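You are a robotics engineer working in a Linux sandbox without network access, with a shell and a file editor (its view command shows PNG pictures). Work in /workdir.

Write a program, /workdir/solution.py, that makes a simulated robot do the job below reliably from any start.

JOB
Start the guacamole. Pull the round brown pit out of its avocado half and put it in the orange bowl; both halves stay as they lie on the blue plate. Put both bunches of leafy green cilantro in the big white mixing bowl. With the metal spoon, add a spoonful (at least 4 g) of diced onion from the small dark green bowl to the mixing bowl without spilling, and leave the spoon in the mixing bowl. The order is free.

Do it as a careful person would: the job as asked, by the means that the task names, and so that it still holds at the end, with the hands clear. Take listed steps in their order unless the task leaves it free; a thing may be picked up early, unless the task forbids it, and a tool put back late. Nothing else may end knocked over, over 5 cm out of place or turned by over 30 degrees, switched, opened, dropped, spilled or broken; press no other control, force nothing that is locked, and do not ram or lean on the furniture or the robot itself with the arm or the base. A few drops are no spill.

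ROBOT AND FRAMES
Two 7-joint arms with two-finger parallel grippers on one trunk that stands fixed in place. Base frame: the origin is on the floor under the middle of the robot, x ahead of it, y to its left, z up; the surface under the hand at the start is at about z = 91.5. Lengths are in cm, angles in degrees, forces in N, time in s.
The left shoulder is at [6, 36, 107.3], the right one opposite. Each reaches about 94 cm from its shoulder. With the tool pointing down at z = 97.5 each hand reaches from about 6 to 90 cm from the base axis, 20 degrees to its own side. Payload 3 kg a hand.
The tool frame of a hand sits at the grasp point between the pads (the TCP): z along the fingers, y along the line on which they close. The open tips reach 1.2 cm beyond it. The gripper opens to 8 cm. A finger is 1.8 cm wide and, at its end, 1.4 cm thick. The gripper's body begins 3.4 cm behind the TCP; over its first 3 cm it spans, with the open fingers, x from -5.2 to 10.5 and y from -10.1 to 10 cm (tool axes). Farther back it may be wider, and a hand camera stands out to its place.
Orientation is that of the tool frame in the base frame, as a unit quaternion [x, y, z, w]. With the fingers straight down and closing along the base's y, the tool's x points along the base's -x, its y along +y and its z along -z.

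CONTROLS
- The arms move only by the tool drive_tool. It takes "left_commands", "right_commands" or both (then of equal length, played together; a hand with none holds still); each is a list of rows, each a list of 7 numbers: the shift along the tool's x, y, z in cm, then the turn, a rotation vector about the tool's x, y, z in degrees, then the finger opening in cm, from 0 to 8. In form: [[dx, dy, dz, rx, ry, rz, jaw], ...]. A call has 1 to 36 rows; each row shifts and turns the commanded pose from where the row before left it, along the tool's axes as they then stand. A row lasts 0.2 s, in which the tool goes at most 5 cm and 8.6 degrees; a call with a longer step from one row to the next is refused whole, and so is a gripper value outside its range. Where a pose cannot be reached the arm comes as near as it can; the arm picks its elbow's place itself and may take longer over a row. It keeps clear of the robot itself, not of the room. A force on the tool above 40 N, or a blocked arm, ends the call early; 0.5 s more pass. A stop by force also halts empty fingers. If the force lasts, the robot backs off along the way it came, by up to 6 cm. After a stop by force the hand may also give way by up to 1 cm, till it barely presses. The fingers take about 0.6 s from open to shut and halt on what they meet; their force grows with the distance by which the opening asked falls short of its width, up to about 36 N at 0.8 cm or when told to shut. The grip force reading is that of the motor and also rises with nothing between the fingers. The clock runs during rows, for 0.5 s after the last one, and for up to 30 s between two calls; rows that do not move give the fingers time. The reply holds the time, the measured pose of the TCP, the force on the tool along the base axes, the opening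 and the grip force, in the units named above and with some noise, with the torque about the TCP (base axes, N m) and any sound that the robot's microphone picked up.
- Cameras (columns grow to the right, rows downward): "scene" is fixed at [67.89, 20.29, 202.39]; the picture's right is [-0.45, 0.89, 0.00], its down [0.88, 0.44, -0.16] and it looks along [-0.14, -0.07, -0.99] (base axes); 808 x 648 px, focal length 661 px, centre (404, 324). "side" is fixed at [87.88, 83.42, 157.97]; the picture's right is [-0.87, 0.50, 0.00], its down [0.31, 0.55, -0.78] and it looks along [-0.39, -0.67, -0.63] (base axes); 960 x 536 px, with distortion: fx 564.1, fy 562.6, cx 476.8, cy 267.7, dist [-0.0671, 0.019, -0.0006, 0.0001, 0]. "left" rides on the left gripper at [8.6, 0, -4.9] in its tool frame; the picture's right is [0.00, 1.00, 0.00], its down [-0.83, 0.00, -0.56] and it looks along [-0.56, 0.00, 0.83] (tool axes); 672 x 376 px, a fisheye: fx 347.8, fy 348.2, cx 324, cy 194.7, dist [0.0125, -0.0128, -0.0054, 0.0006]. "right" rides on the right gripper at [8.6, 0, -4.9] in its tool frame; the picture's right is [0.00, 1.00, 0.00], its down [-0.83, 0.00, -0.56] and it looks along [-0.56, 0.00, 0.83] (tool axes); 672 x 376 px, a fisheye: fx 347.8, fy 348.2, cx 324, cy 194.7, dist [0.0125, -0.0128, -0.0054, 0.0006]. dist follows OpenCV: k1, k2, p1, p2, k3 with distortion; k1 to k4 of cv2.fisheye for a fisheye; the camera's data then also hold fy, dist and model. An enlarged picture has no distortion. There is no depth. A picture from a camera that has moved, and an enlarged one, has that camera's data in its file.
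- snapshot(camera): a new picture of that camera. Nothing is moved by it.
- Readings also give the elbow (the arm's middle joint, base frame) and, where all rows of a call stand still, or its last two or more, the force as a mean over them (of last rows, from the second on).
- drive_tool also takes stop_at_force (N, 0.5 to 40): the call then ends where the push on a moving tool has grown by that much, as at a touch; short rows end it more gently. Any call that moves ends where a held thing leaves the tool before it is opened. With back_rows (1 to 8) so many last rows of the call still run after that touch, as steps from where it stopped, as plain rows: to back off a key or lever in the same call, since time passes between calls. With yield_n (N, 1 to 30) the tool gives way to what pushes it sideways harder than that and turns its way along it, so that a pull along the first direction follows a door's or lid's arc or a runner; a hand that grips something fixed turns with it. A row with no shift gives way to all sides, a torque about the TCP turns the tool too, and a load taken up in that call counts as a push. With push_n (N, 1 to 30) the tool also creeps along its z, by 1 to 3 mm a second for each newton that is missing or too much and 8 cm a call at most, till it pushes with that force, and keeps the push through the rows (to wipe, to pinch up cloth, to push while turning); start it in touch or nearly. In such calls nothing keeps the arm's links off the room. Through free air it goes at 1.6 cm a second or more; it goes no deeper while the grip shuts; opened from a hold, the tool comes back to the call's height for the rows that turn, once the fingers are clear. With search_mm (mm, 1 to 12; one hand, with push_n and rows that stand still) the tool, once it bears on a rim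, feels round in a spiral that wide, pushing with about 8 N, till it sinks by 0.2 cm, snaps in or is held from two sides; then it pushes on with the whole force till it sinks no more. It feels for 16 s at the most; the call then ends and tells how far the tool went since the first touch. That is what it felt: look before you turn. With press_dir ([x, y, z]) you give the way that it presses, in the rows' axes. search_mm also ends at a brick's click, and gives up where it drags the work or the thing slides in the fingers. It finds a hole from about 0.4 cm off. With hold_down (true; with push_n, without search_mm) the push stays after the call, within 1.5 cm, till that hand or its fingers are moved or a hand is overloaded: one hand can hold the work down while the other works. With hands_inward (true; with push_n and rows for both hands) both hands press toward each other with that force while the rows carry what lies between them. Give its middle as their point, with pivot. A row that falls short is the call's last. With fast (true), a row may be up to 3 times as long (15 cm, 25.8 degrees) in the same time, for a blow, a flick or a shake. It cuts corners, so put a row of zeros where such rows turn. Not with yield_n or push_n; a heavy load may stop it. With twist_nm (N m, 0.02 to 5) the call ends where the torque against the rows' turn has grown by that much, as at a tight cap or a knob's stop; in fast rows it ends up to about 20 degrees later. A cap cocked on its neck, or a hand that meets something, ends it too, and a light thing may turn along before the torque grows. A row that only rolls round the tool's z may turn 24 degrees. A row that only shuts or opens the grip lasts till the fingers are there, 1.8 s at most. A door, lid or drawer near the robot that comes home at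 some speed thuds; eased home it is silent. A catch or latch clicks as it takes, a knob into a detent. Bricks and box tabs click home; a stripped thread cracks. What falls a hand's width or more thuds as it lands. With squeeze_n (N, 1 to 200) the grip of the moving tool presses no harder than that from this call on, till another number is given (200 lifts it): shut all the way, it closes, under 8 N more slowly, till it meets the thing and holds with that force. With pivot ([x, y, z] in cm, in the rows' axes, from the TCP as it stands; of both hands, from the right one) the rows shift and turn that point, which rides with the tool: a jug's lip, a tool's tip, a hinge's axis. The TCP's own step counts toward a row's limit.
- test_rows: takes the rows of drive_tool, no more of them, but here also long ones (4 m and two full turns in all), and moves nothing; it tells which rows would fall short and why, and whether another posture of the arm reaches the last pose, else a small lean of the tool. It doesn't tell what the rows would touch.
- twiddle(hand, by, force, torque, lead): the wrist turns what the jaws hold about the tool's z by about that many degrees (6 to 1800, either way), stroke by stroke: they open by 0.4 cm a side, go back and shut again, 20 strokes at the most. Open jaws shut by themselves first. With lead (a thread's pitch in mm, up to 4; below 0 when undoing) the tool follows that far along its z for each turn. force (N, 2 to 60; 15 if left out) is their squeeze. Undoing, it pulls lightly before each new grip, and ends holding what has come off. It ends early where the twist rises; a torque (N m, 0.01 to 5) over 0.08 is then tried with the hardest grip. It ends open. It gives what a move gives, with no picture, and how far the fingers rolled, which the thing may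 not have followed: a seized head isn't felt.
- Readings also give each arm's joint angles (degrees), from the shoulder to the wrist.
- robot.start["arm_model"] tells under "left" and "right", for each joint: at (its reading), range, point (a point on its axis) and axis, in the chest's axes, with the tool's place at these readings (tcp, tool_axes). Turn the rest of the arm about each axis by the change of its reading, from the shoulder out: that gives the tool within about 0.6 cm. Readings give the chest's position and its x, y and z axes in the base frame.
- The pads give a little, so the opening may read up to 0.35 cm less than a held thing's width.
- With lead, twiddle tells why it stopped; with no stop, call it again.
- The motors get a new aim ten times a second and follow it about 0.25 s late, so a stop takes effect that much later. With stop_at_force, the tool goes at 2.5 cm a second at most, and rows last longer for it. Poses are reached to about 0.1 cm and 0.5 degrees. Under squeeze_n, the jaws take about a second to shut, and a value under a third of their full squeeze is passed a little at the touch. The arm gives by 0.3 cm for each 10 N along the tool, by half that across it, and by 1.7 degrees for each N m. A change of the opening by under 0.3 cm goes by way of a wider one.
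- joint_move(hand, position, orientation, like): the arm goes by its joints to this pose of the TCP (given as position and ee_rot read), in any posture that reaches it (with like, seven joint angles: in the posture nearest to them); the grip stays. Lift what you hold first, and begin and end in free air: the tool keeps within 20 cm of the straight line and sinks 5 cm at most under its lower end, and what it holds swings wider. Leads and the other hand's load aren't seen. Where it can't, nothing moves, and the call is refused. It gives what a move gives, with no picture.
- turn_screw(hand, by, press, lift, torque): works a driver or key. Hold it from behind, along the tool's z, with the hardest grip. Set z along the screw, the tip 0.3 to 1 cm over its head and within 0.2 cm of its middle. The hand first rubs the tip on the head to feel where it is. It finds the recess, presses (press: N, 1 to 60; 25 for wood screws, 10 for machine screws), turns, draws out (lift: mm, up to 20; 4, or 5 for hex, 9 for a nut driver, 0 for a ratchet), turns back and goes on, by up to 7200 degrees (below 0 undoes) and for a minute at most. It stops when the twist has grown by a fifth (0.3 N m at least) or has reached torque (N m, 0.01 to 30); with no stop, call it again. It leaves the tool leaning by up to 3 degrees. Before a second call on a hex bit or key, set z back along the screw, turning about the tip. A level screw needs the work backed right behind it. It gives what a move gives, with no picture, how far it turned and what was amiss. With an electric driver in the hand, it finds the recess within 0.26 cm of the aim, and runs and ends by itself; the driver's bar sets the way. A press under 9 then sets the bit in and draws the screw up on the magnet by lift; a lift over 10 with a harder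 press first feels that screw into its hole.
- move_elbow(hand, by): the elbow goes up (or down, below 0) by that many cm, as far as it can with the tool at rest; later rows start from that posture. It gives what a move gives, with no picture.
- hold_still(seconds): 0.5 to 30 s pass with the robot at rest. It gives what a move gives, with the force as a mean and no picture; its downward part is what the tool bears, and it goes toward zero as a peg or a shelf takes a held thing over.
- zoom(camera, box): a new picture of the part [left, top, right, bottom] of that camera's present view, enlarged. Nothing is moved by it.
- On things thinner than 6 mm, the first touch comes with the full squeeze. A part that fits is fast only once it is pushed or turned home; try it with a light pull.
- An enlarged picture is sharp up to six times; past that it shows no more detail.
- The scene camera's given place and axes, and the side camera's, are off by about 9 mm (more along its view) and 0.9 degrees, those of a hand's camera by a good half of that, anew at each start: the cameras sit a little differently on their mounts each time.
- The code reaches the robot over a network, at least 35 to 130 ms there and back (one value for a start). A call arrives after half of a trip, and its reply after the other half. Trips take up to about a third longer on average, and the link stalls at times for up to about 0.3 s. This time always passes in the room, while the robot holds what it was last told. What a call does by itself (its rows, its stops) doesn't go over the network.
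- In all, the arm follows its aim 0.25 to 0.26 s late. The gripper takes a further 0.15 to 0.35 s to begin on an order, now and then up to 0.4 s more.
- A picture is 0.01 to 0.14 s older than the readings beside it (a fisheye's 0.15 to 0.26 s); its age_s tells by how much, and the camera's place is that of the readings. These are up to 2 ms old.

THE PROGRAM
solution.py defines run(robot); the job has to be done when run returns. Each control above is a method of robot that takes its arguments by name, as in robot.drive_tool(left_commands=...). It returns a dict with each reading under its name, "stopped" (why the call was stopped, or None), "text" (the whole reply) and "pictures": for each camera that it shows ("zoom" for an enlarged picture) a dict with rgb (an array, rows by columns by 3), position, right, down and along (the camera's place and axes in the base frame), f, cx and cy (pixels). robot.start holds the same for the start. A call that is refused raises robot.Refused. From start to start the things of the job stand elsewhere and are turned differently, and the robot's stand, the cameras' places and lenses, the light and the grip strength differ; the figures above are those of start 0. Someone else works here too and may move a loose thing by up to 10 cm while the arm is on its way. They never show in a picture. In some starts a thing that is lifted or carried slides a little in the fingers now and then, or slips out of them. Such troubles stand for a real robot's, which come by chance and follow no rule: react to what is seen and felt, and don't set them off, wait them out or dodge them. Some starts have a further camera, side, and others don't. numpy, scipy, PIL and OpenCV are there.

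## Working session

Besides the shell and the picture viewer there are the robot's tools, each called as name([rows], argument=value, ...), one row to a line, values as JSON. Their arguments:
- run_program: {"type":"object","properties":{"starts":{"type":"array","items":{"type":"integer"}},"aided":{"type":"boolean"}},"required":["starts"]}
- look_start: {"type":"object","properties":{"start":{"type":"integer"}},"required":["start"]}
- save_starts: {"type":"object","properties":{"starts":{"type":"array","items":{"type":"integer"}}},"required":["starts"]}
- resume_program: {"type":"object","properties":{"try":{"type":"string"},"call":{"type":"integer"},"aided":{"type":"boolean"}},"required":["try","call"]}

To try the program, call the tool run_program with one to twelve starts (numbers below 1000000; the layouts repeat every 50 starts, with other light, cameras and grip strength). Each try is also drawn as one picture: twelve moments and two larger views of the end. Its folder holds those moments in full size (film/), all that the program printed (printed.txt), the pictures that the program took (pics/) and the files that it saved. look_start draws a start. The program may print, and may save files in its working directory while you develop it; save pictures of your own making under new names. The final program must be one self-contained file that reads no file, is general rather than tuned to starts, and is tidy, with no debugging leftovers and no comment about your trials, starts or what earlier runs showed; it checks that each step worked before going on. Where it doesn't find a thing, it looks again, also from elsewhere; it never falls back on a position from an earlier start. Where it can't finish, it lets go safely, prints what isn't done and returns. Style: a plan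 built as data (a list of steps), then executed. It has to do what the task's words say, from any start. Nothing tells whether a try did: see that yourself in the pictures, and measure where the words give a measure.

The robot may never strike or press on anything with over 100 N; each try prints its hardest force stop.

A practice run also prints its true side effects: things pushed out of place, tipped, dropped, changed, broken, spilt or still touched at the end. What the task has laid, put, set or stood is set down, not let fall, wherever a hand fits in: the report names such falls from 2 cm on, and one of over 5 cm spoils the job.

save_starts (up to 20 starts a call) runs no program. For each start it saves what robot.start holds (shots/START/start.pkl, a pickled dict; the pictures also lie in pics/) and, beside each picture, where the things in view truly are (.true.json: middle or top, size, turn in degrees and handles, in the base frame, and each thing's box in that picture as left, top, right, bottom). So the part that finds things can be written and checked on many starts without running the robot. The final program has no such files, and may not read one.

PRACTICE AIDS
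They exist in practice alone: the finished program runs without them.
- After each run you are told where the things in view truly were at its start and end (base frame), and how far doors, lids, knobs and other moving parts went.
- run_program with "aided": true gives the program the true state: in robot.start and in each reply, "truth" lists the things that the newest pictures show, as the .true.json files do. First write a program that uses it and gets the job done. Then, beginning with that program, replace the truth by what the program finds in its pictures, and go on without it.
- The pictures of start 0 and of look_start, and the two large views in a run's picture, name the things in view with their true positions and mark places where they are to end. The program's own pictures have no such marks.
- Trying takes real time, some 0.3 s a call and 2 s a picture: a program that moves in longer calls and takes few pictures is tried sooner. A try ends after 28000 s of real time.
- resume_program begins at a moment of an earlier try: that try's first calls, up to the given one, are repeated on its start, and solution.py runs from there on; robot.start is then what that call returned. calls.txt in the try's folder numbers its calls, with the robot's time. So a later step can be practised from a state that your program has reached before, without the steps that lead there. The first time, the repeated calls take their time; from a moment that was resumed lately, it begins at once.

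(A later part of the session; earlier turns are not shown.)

View /workdir/runs/048_start212/film.png

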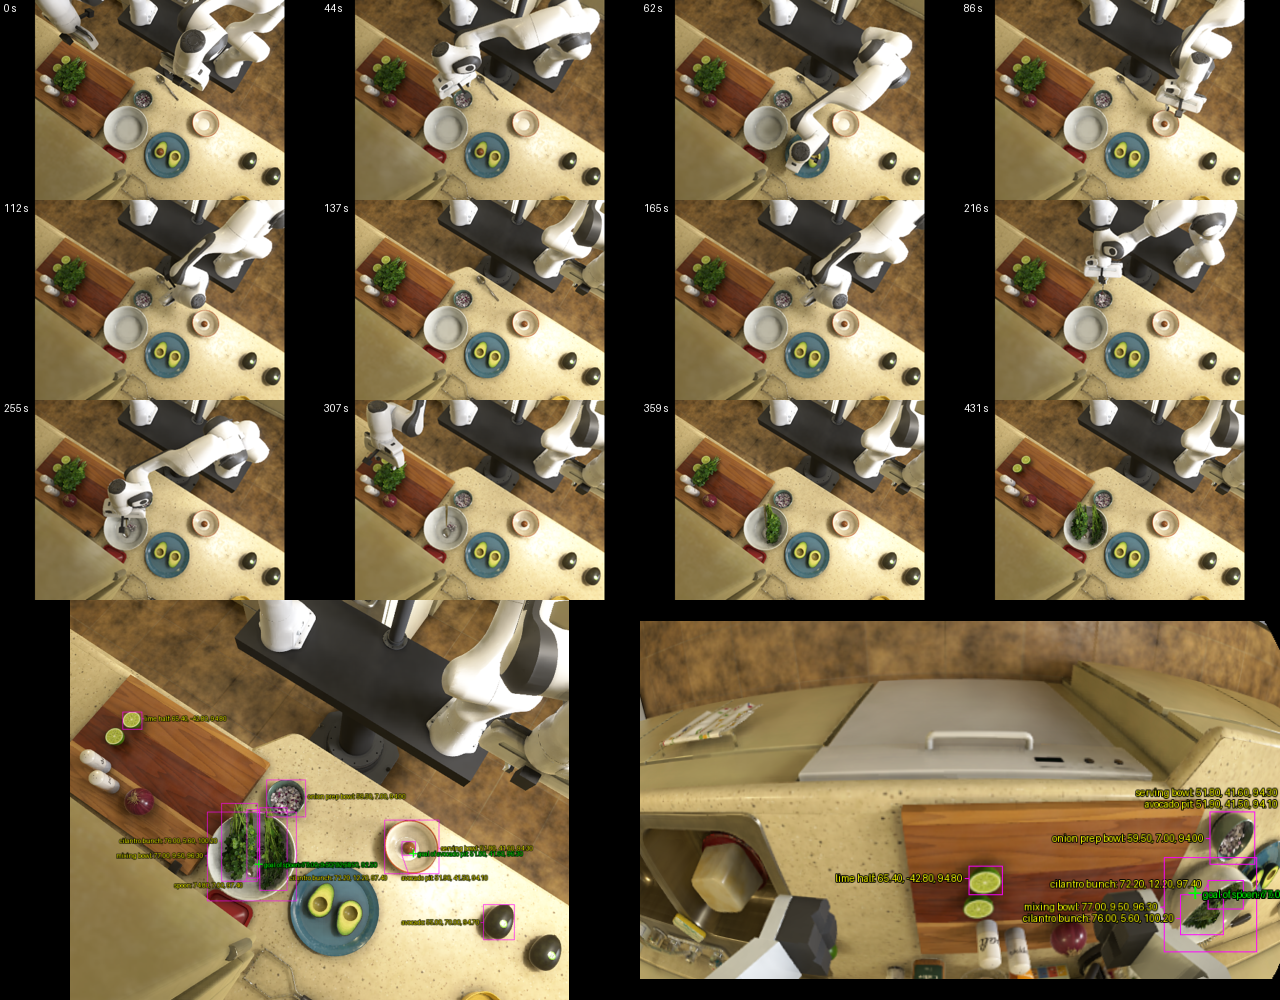

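run_program(starts=[213,214,215,216,217,218,219,221,222,224,227,228])

```text
start 213: the program ran to its end; ended at 530 s after 172 calls; force stops 0; side effects: none; picture: runs/049_start213/film.png
truly, at the start (base frame, cm): avocado pit middle [75.8, -26.0, 95.3], turned 135.0 degrees; serving bowl middle [63.0, -2.1, 94.3], turned -26.0 degrees; cilantro bunch middle [27.1, -64.6, 96.7], turned 135.0 degrees; mixing bowl middle [61.2, -40.7, 96.3], turned 135.0 degrees; cilantro bunch middle [22.6, -68.0, 97.3], turned 135.0 degrees; spoon middle [41.6, -16.4, 92.4], turned -108.0 degrees; onion prep bowl middle [47.0, -30.1, 94.0], turned 135.0 degrees; red onion middle [40.9, -68.7, 96.8], turned 155.0 degrees; kettle lid middle [67.4, -69.4, 111.0], turned to -0.0 degrees (shut 0.0, open 82.0); pepper shaker middle [34.2, -77.0, 98.0], turned -140.0 degrees; cutting board middle [30.7, -64.6, 92.5], turned 136.0 degrees; salt shaker middle [27.9, -79.1, 98.0], turned -140.0 degrees; kettle switch middle [59.7, -61.4, 95.3], turned to 0.0 degrees (shut 0.0, open 14.0)
truly, at the end (base frame, cm): avocado pit middle [63.0, -2.2, 94.1], turned 135.0 degrees; serving bowl middle [63.0, -2.1, 94.3], turned -26.0 degrees; cilantro bunch middle [64.0, -35.6, 97.4], turned 119.0 degrees; mixing bowl middle [61.2, -40.7, 96.3], turned 135.0 degrees; cilantro bunch middle [57.0, -39.7, 100.2], turned 93.0 degrees; spoon middle [59.3, -37.9, 97.3], turned -71.0 degrees; onion prep bowl middle [47.0, -30.1, 94.0], turned 135.0 degrees; red onion middle [40.9, -68.7, 96.8], turned 155.0 degrees; cutting board middle [30.7, -64.6, 92.5], turned 136.0 degrees; pepper shaker middle [34.2, -77.0, 98.0], turned -140.0 degrees; kettle lid middle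 [67.4, -69.4, 111.0], turned to -0.0 degrees (shut 0.0, open 82.0); kettle switch middle [59.7, -61.4, 95.3], turned to 0.0 degrees (shut 0.0, open 14.0); lime half middle [16.0, -69.4, 94.8], turned 175.0 degrees; salt shaker middle [27.9, -79.1, 98.0], turned -140.0 degrees; lime half middle [19.8, -74.6, 94.8], turned 138.0 degrees
truly, parts that move: kettle lid turns from 0 (shut) to 82 (open) degrees: -0 at the start, -0 to -0 on the way, -0 at the end; kettle switch turns from 0 (shut) to 14 (open) degrees: 0 at the start, 0 to 0 on the way, 0 at the end; dishwasher power button slides from 0 (shut) to 2 (open) mm: -0 at the start, -0 to -0 on the way, -0 at the end; dishwasher start button slides from 0 (shut) to 2 (open) mm: -0 at the start, -0 to -0 on the way, -0 at the end
Every step is done and checked.

start 214: the program ran to its end; ended at 429 s after 184 calls; force stops 0; side effects: cilantro bunch was let fall 3 cm into its place; picture: runs/049_start214/film.png
truly, at the start (base frame, cm): avocado pit middle [72.0, 35.2, 95.3], turned 180.0 degrees; serving bowl middle [46.1, 42.1, 94.3], turned 134.0 degrees; cilantro bunch middle [64.8, -26.5, 96.7], turned 180.0 degrees; mixing bowl middle [72.0, 14.5, 96.3], turned 180.0 degrees; cilantro bunch middle [64.1, -32.1, 97.3], turned 180.0 degrees; spoon middle [44.0, 18.0, 92.4], turned -90.0 degrees; onion prep bowl middle [54.5, 12.0, 94.0], turned 180.0 degrees; red onion middle [77.5, -19.7, 96.8], turned -160.0 degrees; cutting board middle [67.3, -24.0, 92.5], turned -179.0 degrees; unpitted avocado flesh middle [70.8, 35.0, 93.6], turned -172.0 degrees; avocado skin middle [70.8, 35.0, 93.5], turned -172.0 degrees; pepper shaker middle [78.6, -30.3, 98.0], turned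 -95.0 degrees; pitted avocado flesh middle [70.9, 43.0, 93.6], turned 12.0 degrees; lime half middle [60.4, -37.8, 94.8], turned -140.0 degrees; avocado skin middle [70.9, 43.0, 93.5], turned 12.0 degrees; blue plate middle [71.0, 39.0, 92.5], turned 180.0 degrees
truly, at the end (base frame, cm): avocado pit middle [46.1, 42.0, 94.1], turned -180.0 degrees; serving bowl middle [46.1, 42.1, 94.3], turned 134.0 degrees; cilantro bunch middle [67.1, 16.6, 97.3], turned -146.0 degrees; mixing bowl middle [72.1, 14.4, 96.3], turned -179.0 degrees; cilantro bunch middle [72.6, 11.7, 100.1], turned -149.0 degrees; spoon middle [70.4, 12.3, 97.3], turned 37.0 degrees; onion prep bowl middle [54.5, 12.0, 94.0], turned 180.0 degrees; lime half middle [60.4, -37.8, 94.8], turned -140.0 degrees; avocado middle [50.0, 75.0, 94.7], turned 180.0 degrees
truly, parts that move: kettle switch turns from 0 (shut) to 14 (open) degrees: 0 at the start, 0 to 0 on the way, 0 at the end; kettle lid turns from 0 (shut) to 82 (open) degrees: -0 at the start, -0 to -0 on the way, -0 at the end; dishwasher start button slides from 0 (shut) to 2 (open) mm: -0 at the start, -0 to -0 on the way, -0 at the end; dishwasher power button slides from 0 (shut) to 2 (open) mm: -0 at the start, -0 to -0 on the way, -0 at the end
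Trouble with a spoonful of onion and the spoon in the mixing bowl: the fingertips didn't meet the spoon's handle.
Every step is done and checked.

start 215: the program ran to its end; ended at 396 s after 185 calls; force stops 0; side effects: none; picture: runs/049_start215/film.png
truly, at the start (base frame, cm): avocado pit middle [77.0, 35.2, 95.3], turned 180.0 degrees; serving bowl middle [49.2, 44.0, 94.3], turned -116.0 degrees; cilantro bunch middle [69.8, -26.5, 96.7], turned 180.0 degrees; mixing bowl middle [77.0, 14.5, 96.3], turned 180.0 degrees; cilantro bunch middle [69.1, -32.1, 97.3], turned 180.0 degrees; spoon middle [45.0, 14.5, 92.4], turned 70.0 degrees; onion prep bowl middle [58.3, 14.9, 94.0], turned -71.0 degrees
truly, at the end (base frame, cm): avocado pit middle [49.3, 43.8, 94.1], turned -180.0 degrees; serving bowl middle [49.2, 44.0, 94.3], turned -116.0 degrees; cilantro bunch middle [72.3, 16.0, 97.1], turned -140.0 degrees; mixing bowl middle [77.0, 14.5, 96.3], turned 180.0 degrees; cilantro bunch middle [78.1, 12.0, 101.0], turned -153.0 degrees; spoon middle [76.6, 12.4, 96.6], turned 34.0 degrees; onion prep bowl middle [58.3, 14.9, 94.0], turned -71.0 degrees; lime half middle [65.4, -37.8, 94.8], turned -140.0 degrees
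truly, parts that move: dishwasher power button slides from 0 (shut) to 2 (open) mm: -0 at the start, -0 to -0 on the way, -0 at the end; dishwasher start button slides from 0 (shut) to 2 (open) mm: -0 at the start, -0 to -0 on the way, -0 at the end; kettle switch turns from 0 (shut) to 14 (open) degrees: 0 at the start, 0 to 0 on the way, 0 at the end; kettle lid turns from 0 (shut) to 82 (open) degrees: -0 at the start, -0 to -0 on the way, -0 at the end
Every step is done and checked.

start 216: the program ran to its end; ended at 355 s after 163 calls; force stops 0; side effects: none; picture: runs/049_start216/film.png
truly, at the start (base frame, cm): avocado pit middle [72.0, 35.2, 95.3], turned 180.0 degrees; serving bowl middle [48.3, 42.6, 94.3], turned -112.0 degrees; cilantro bunch middle [64.8, -26.5, 96.7], turned 180.0 degrees; mixing bowl middle [72.0, 14.5, 96.3], turned 180.0 degrees; cilantro bunch middle [64.1, -32.1, 97.3], turned 180.0 degrees; spoon middle [40.5, 20.7, 92.4], turned -82.0 degrees; onion prep bowl middle [54.5, 12.0, 94.0], turned 180.0 degrees; unpitted avocado flesh middle [70.8, 35.0, 93.6], turned -172.0 degrees; avocado skin middle [70.8, 35.0, 93.5], turned -172.0 degrees; pitted avocado flesh middle [70.9, 43.0, 93.6], turned 12.0 degrees; avocado skin middle [70.9, 43.0, 93.5], turned 12.0 degrees; blue plate middle [71.0, 39.0, 92.5], turned 180.0 degrees
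truly, at the end (base frame, cm): avocado pit middle [48.3, 42.4, 94.1], turned 180.0 degrees; serving bowl middle [48.3, 42.6, 94.3], turned -112.0 degrees; cilantro bunch middle [66.0, 16.3, 97.5], turned -139.0 degrees; mixing bowl middle [72.0, 14.5, 96.3], turned 180.0 degrees; cilantro bunch middle [72.5, 10.6, 100.8], turned -165.0 degrees; spoon middle [71.1, 13.4, 96.4], turned 44.0 degrees; onion prep bowl middle [54.5, 12.0, 94.0], turned 180.0 degrees; lime half middle [60.4, -37.8, 94.8], turned -140.0 degrees; avocado middle [50.0, 75.0, 94.7], turned 180.0 degrees
truly, parts that move: dishwasher power button slides from 0 (shut) to 2 (open) mm: -0 at the start, -0 to -0 on the way, -0 at the end; dishwasher start button slides from 0 (shut) to 2 (open) mm: -0 at the start, -0 to -0 on the way, -0 at the end; kettle switch turns from 0 (shut) to 14 (open) degrees: 0 at the start, 0 to 0 on the way, 0 at the end; kettle lid turns from 0 (shut) to 82 (open) degrees: -0 at the start, -0 to -0 on the way, -0 at the end
Every step is done and checked.

start 217: the program ran to its end; ended at 349 s after 161 calls; force stops 0; side effects: none; picture: runs/049_start217/film.png
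truly, at the start (base frame, cm): avocado pit middle [77.0, 40.2, 95.3], turned 180.0 degrees; serving bowl middle [51.5, 48.0, 94.3], turned 64.0 degrees; cilantro bunch middle [69.8, -21.5, 96.7], turned -180.0 degrees; mixing bowl middle [77.0, 19.5, 96.3], turned -180.0 degrees; cilantro bunch middle [69.1, -27.1, 97.3], turned 180.0 degrees; spoon middle [49.1, 27.6, 92.4], turned -102.0 degrees; onion prep bowl middle [59.5, 17.0, 94.0], turned -180.0 degrees
truly, at the end (base frame, cm): avocado pit middle [51.4, 47.8, 94.1], turned 180.0 degrees; serving bowl middle [51.5, 48.0, 94.3], turned 64.0 degrees; cilantro bunch middle [71.9, 20.6, 97.2], turned -134.0 degrees; mixing bowl middle [77.0, 19.5, 96.3], turned 180.0 degrees; cilantro bunch middle [77.8, 13.9, 101.0], turned -157.0 degrees; spoon middle [75.5, 16.8, 97.3], turned 39.0 degrees; onion prep bowl middle [59.5, 17.0, 94.0], turned -180.0 degrees
truly, parts that move: kettle switch turns from 0 (shut) to 14 (open) degrees: 0 at the start, 0 to 0 on the way, 0 at the end; dishwasher power button slides from 0 (shut) to 2 (open) mm: -0 at the start, -0 to -0 on the way, -0 at the end; dishwasher start button slides from 0 (shut) to 2 (open) mm: -0 at the start, -0 to -0 on the way, -0 at the end; kettle lid turns from 0 (shut) to 82 (open) degrees: -0 at the start, -0 to -0 on the way, -0 at the end
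Every step is done and checked.

start 218: the program ran to its end; ended at 342 s after 161 calls; force stops 0; side effects: none; picture: runs/049_start218/film.png
truly, at the start (base frame, cm): avocado pit middle [77.0, 40.2, 95.3], turned 180.0 degrees; serving bowl middle [48.0, 49.5, 94.3], turned -83.0 degrees; cilantro bunch middle [69.8, -21.5, 96.7], turned 180.0 degrees; mixing bowl middle [77.0, 19.5, 96.3], turned 180.0 degrees; cilantro bunch middle [69.1, -27.1, 97.3], turned 180.0 degrees; spoon middle [42.7, 21.0, 92.4], turned 91.0 degrees; onion prep bowl middle [59.5, 17.0, 94.0], turned 180.0 degrees; cutting board middle [72.3, -19.0, 92.5], turned -179.0 degrees; lime half middle [65.4, -32.8, 94.8], turned -140.0 degrees; red onion middle [82.5, -14.7, 96.8], turned -160.0 degrees; lime half middle [71.8, -33.4, 94.8], turned 180.0 degrees; unpitted avocado flesh middle [75.8, 40.0, 93.6], turned -172.0 degrees; avocado skin middle [75.8, 40.0, 93.5], turned -172.0 degrees; pepper shaker middle [83.6, -25.3, 98.0], turned -95.0 degrees; pitted avocado flesh middle [75.9, 48.0, 93.6], turned 12.0 degrees; salt shaker middle [80.6, -31.2, 98.0], turned -95.0 degrees
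truly, at the end (base frame, cm): avocado pit middle [48.0, 49.1, 94.1], turned 180.0 degrees; serving bowl middle [48.0, 49.5, 94.3], turned -83.0 degrees; cilantro bunch middle [70.9, 21.3, 97.5], turned -138.0 degrees; mixing bowl middle [77.0, 19.5, 96.3], turned -180.0 degrees; cilantro bunch middle [77.8, 15.3, 100.3], turned -155.0 degrees; spoon middle [76.1, 18.4, 96.3], turned 44.0 degrees; onion prep bowl middle [59.5, 17.0, 94.0], turned 180.0 degrees
truly, parts that move: kettle switch turns from 0 (shut) to 14 (open) degrees: 0 at the start, 0 to 0 on the way, 0 at the end; dishwasher power button slides from 0 (shut) to 2 (open) mm: -0 at the start, -0 to -0 on the way, -0 at the end; dishwasher start button slides from 0 (shut) to 2 (open) mm: -0 at the start, -0 to -0 on the way, -0 at the end; kettle lid turns from 0 (shut) to 82 (open) degrees: -0 at the start, -0 to -0 on the way, -0 at the end
Every step is done and checked.

start 219: the program ran to its end; ended at 359 s after 163 calls; force stops 1, the hardest at 40 N; side effects: none; picture: runs/049_start219/film.png
truly, at the start (base frame, cm): avocado pit middle [77.0, 40.2, 95.3], turned 180.0 degrees; serving bowl middle [46.2, 44.5, 94.3], turned -79.0 degrees; cilantro bunch middle [69.8, -21.5, 96.7], turned 180.0 degrees; mixing bowl middle [77.0, 19.5, 96.3], turned 180.0 degrees; cilantro bunch middle [69.1, -27.1, 97.3], turned 180.0 degrees; spoon middle [43.0, 18.0, 92.4], turned -95.0 degrees; onion prep bowl middle [59.5, 17.0, 94.0], turned 180.0 degrees; lime half middle [65.4, -32.8, 94.8], turned -140.0 degrees; cutting board middle [72.3, -19.0, 92.5], turned -179.0 degrees; red onion middle [82.5, -14.7, 96.8], turned -160.0 degrees; lime half middle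 [71.8, -33.4, 94.8], turned 180.0 degrees; unpitted avocado flesh middle [75.8, 40.0, 93.6], turned -172.0 degrees; avocado skin middle [75.8, 40.0, 93.5], turned -172.0 degrees; pitted avocado flesh middle [75.9, 48.0, 93.6], turned 12.0 degrees; pepper shaker middle [83.6, -25.3, 98.0], turned -95.0 degrees; salt shaker middle [80.6, -31.2, 98.0], turned -95.0 degrees
truly, at the end (base frame, cm): avocado pit middle [46.4, 44.4, 94.1], turned 180.0 degrees; serving bowl middle [46.2, 44.5, 94.3], turned -79.0 degrees; cilantro bunch middle [71.7, 21.8, 97.3], turned -144.0 degrees; mixing bowl middle [77.0, 19.4, 96.3], turned 180.0 degrees; cilantro bunch middle [77.8, 15.8, 100.1], turned -156.0 degrees; spoon middle [76.3, 17.8, 96.5], turned 40.0 degrees; onion prep bowl middle [59.5, 17.0, 94.0], turned 180.0 degrees
truly, parts that move: dishwasher power button slides from 0 (shut) to 2 (open) mm: -0 at the start, -0 to -0 on the way, -0 at the end; dishwasher start button slides from 0 (shut) to 2 (open) mm: -0 at the start, -0 to -0 on the way, -0 at the end; kettle switch turns from 0 (shut) to 14 (open) degrees: 0 at the start, 0 to 0 on the way, 0 at the end; kettle lid turns from 0 (shut) to 82 (open) degrees: -0 at the start, -0 to -0 on the way, -0 at the end
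Trouble with the first bunch of cilantro in the mixing bowl: the right hand stopped in row 1 (right hand): the force on the tool passed its limit at 40 N (the readings are from after the stop); the commanded pose is now the measured one.
Every step is done and checked.

start 221: the program ran to its end; ended at 453 s after 190 calls; force stops 0; side effects: none; picture: runs/049_start221/film.png
truly, at the start (base frame, cm): avocado pit middle [77.0, 30.2, 95.3], turned 180.0 degrees; serving bowl middle [53.1, 38.9, 94.3], turned 119.0 degrees; cilantro bunch middle [69.8, -31.5, 96.7], turned 180.0 degrees; mixing bowl middle [77.0, 9.5, 96.3], turned 180.0 degrees; cilantro bunch middle [69.1, -37.1, 97.3], turned 180.0 degrees; spoon middle [49.3, 17.0, 92.4], turned -95.0 degrees; onion prep bowl middle [59.5, 7.0, 94.0], turned 180.0 degrees; unpitted avocado flesh middle [75.8, 30.0, 93.6], turned -172.0 degrees; avocado skin middle [75.8, 30.0, 93.5], turned -172.0 degrees; pitted avocado flesh middle [75.9, 38.0, 93.6], turned 12.0 degrees; avocado skin middle [75.9, 38.0, 93.5], turned 12.0 degrees; blue plate middle [76.0, 34.0, 92.5], turned 180.0 degrees; cutting board middle [72.3, -29.0, 92.5], turned -179.0 degrees
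truly, at the end (base frame, cm): avocado pit middle [52.0, 42.6, 93.9], turned -162.0 degrees; serving bowl middle [52.8, 40.1, 94.3], turned 124.0 degrees; cilantro bunch middle [71.4, 12.1, 97.5], turned -146.0 degrees; mixing bowl middle [77.0, 9.5, 96.3], turned 180.0 degrees; cilantro bunch middle [76.7, 9.8, 100.3], turned -152.0 degrees; spoon middle [74.7, 6.3, 97.5], turned 36.0 degrees; onion prep bowl middle [59.5, 7.0, 94.0], turned 180.0 degrees; avocado middle [55.0, 70.0, 94.7], turned 180.0 degrees; lime half middle [65.4, -42.8, 94.8], turned -140.0 degrees
truly, parts that move: dishwasher start button slides from 0 (shut) to 2 (open) mm: -0 at the start, -0 to -0 on the way, -0 at the end; dishwasher power button slides from 0 (shut) to 2 (open) mm: -0 at the start, -0 to -0 on the way, -0 at the end; kettle switch turns from 0 (shut) to 14 (open) degrees: 0 at the start, 0 to 0 on the way, 0 at the end; kettle lid turns from 0 (shut) to 82 (open) degrees: -0 at the start, -0 to -0 on the way, -0 at the end
Trouble with a spoonful of onion and the spoon in the mixing bowl: the fingertips didn't meet the spoon's handle.
Every step is done and checked.

start 222: the program ran to its end; ended at 344 s after 154 calls; force stops 0; side effects: none; picture: runs/049_start222/film.png
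truly, at the start (base frame, cm): avocado pit middle [77.0, 35.2, 95.3], turned 180.0 degrees; serving bowl middle [50.9, 41.3, 94.3], turned 82.0 degrees; cilantro bunch middle [69.8, -26.5, 96.7], turned -180.0 degrees; mixing bowl middle [77.0, 14.5, 96.3], turned -180.0 degrees; cilantro bunch middle [69.1, -32.1, 97.3], turned 180.0 degrees; spoon middle [46.0, 17.7, 92.4], turned 62.0 degrees; onion prep bowl middle [59.5, 12.0, 94.0], turned -180.0 degrees
truly, at the end (base frame, cm): avocado pit middle [50.8, 41.2, 94.1], turned 180.0 degrees; serving bowl middle [50.9, 41.3, 94.3], turned 82.0 degrees; cilantro bunch middle [72.1, 17.0, 97.1], turned -147.0 degrees; mixing bowl middle [77.0, 14.5, 96.3], turned 180.0 degrees; cilantro bunch middle [76.4, 10.3, 100.3], turned -165.0 degrees; spoon middle [76.4, 12.8, 96.5], turned 32.0 degrees; onion prep bowl middle [59.5, 12.0, 94.0], turned -180.0 degrees; lime half middle [65.4, -37.8, 94.8], turned -140.0 degrees
truly, parts that move: kettle switch turns from 0 (shut) to 14 (open) degrees: 0 at the start, 0 to 0 on the way, 0 at the end; dishwasher power button slides from 0 (shut) to 2 (open) mm: -0 at the start, -0 to -0 on the way, -0 at the end; kettle lid turns from 0 (shut) to 82 (open) degrees: -0 at the start, -0 to -0 on the way, -0 at the end; dishwasher start button slides from 0 (shut) to 2 (open) mm: -0 at the start, -0 to -0 on the way, -0 at the end
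Every step is done and checked.

start 224: the program ran to its end; ended at 354 s after 161 calls; force stops 0; side effects: none; picture: runs/049_start224/film.png
truly, at the start (base frame, cm): avocado pit middle [77.0, 35.2, 95.3], turned 180.0 degrees; serving bowl middle [51.1, 45.0, 94.3], turned -76.0 degrees; cilantro bunch middle [69.8, -26.5, 96.7], turned 180.0 degrees; mixing bowl middle [77.0, 14.5, 96.3], turned 180.0 degrees; cilantro bunch middle [69.1, -32.1, 97.3], turned 180.0 degrees; spoon middle [43.2, 10.3, 92.4], turned 74.0 degrees; onion prep bowl middle [59.5, 12.0, 94.0], turned 180.0 degrees; unpitted avocado flesh middle [75.8, 35.0, 93.6], turned -172.0 degrees; pitted avocado flesh middle [75.9, 43.0, 93.6], turned 12.0 degrees; lime half middle [65.4, -37.8, 94.8], turned -140.0 degrees; avocado skin middle [75.9, 43.0, 93.5], turned 12.0 degrees; avocado skin middle [75.8, 35.0, 93.5], turned -172.0 degrees; cutting board middle [72.3, -24.0, 92.5], turned -179.0 degrees; blue plate middle [76.0, 39.0, 92.5], turned 180.0 degrees; red onion middle [82.5, -19.7, 96.8], turned -160.0 degrees; lime half middle [71.8, -38.4, 94.8], turned 180.0 degrees
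truly, at the end (base frame, cm): avocado pit middle [51.1, 44.8, 94.1], turned 180.0 degrees; serving bowl middle [51.1, 45.0, 94.3], turned -76.0 degrees; cilantro bunch middle [71.8, 16.0, 97.3], turned -137.0 degrees; mixing bowl middle [77.0, 14.5, 96.3], turned 180.0 degrees; cilantro bunch middle [76.8, 11.1, 100.1], turned -163.0 degrees; spoon middle [75.2, 12.6, 97.2], turned 35.0 degrees; onion prep bowl middle [59.5, 12.0, 94.0], turned 180.0 degrees; lime half middle [65.4, -37.8, 94.8], turned -140.0 degrees
truly, parts that move: dishwasher power button slides from 0 (shut) to 2 (open) mm: -0 at the start, -0 to -0 on the way, -0 at the end; dishwasher start button slides from 0 (shut) to 2 (open) mm: -0 at the start, -0 to -0 on the way, -0 at the end; kettle switch turns from 0 (shut) to 14 (open) degrees: 0 at the start, 0 to 0 on the way, 0 at the end; kettle lid turns from 0 (shut) to 82 (open) degrees: -0 at the start, -0 to -0 on the way, -0 at the end
Every step is done and checked.

start 227: the program ran to its end; ended at 458 s after 203 calls; force stops 0; side effects: none; picture: runs/049_start227/film.png
truly, at the start (base frame, cm): avocado pit middle [72.0, 35.2, 95.3], turned 180.0 degrees; serving bowl middle [45.7, 40.4, 94.3], turned -160.0 degrees; cilantro bunch middle [64.8, -26.5, 96.7], turned -180.0 degrees; mixing bowl middle [72.0, 14.5, 96.3], turned -180.0 degrees; cilantro bunch middle [64.1, -32.1, 97.3], turned 180.0 degrees; spoon middle [43.4, 13.7, 92.4], turned 82.0 degrees; onion prep bowl middle [54.5, 12.0, 94.0], turned -180.0 degrees; unpitted avocado flesh middle [70.8, 35.0, 93.6], turned -172.0 degrees; avocado skin middle [70.8, 35.0, 93.5], turned -172.0 degrees; pitted avocado flesh middle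 [70.9, 43.0, 93.6], turned 12.0 degrees; avocado skin middle [70.9, 43.0, 93.5], turned 12.0 degrees; blue plate middle [71.0, 39.0, 92.5], turned 180.0 degrees
truly, at the end (base frame, cm): avocado pit middle [45.7, 40.2, 94.1], turned 180.0 degrees; serving bowl middle [45.7, 40.4, 94.3], turned -160.0 degrees; cilantro bunch middle [66.8, 16.3, 97.3], turned -140.0 degrees; mixing bowl middle [72.0, 14.5, 96.3], turned -180.0 degrees; cilantro bunch middle [73.0, 13.4, 100.8], turned -150.0 degrees; spoon middle [70.4, 11.7, 97.3], turned 42.0 degrees; onion prep bowl middle [54.5, 12.0, 94.0], turned -180.0 degrees; lime half middle [60.4, -37.8, 94.8], turned -140.0 degrees
truly, parts that move: dishwasher power button slides from 0 (shut) to 2 (open) mm: -0 at the start, -0 to -0 on the way, -0 at the end; dishwasher start button slides from 0 (shut) to 2 (open) mm: -0 at the start, -0 to -0 on the way, -0 at the end; kettle switch turns from 0 (shut) to 14 (open) degrees: 0 at the start, 0 to 0 on the way, 0 at the end; kettle lid turns from 0 (shut) to 82 (open) degrees: -0 at the start, -0 to -0 on the way, -0 at the end
Trouble with a spoonful of onion and the spoon in the mixing bowl: the fingers shut to 0.0 cm on the spoon.
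Every step is done and checked.

start 228: the program ran to its end; ended at 387 s after 175 calls; force stops 0; side effects: none; picture: runs/049_start228/film.png
truly, at the start (base frame, cm): avocado pit middle [77.0, 35.2, 95.3], turned 180.0 degrees; serving bowl middle [49.9, 47.0, 94.3], turned -101.0 degrees; cilantro bunch middle [69.8, -26.5, 96.7], turned 180.0 degrees; mixing bowl middle [77.0, 14.5, 96.3], turned 180.0 degrees; cilantro bunch middle [69.1, -32.1, 97.3], turned 180.0 degrees; spoon middle [45.5, 17.0, 92.4], turned 106.0 degrees; onion prep bowl middle [57.6, 11.0, 94.0], turned -14.0 degrees; cutting board middle [72.3, -24.0, 92.5], turned -179.0 degrees; lime half middle [65.4, -37.8, 94.8], turned -140.0 degrees; red onion middle [82.5, -19.7, 96.8], turned -160.0 degrees; unpitted avocado flesh middle [75.8, 35.0, 93.6], turned -172.0 degrees; lime half middle [71.8, -38.4, 94.8], turned 180.0 degrees; avocado skin middle [75.8, 35.0, 93.5], turned -172.0 degrees; pitted avocado flesh middle [75.9, 43.0, 93.6], turned 12.0 degrees; avocado skin middle [75.9, 43.0, 93.5], turned 12.0 degrees; blue plate middle [76.0, 39.0, 92.5], turned 180.0 degrees
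truly, at the end (base frame, cm): avocado pit middle [50.0, 46.8, 94.1], turned 180.0 degrees; serving bowl middle [49.9, 47.0, 94.3], turned -101.0 degrees; cilantro bunch middle [71.8, 17.4, 97.5], turned -152.0 degrees; mixing bowl middle [77.0, 14.5, 96.3], turned -180.0 degrees; cilantro bunch middle [78.6, 12.0, 100.2], turned -137.0 degrees; spoon middle [74.4, 11.8, 97.6], turned 34.0 degrees; onion prep bowl middle [57.6, 11.0, 94.0], turned -14.0 degrees; lime half middle [65.4, -37.8, 94.8], turned -140.0 degrees
truly, parts that move: dishwasher power button slides from 0 (shut) to 2 (open) mm: -0 at the start, -0 to -0 on the way, -0 at the end; dishwasher start button slides from 0 (shut) to 2 (open) mm: -0 at the start, -0 to -0 on the way, -0 at the end; kettle switch turns from 0 (shut) to 14 (open) degrees: 0 at the start, 0 to 0 on the way, 0 at the end; kettle lid turns from 0 (shut) to 82 (open) degrees: -0 at the start, -0 to -0 on the way, -0 at the end
Every step is done and checked.
```

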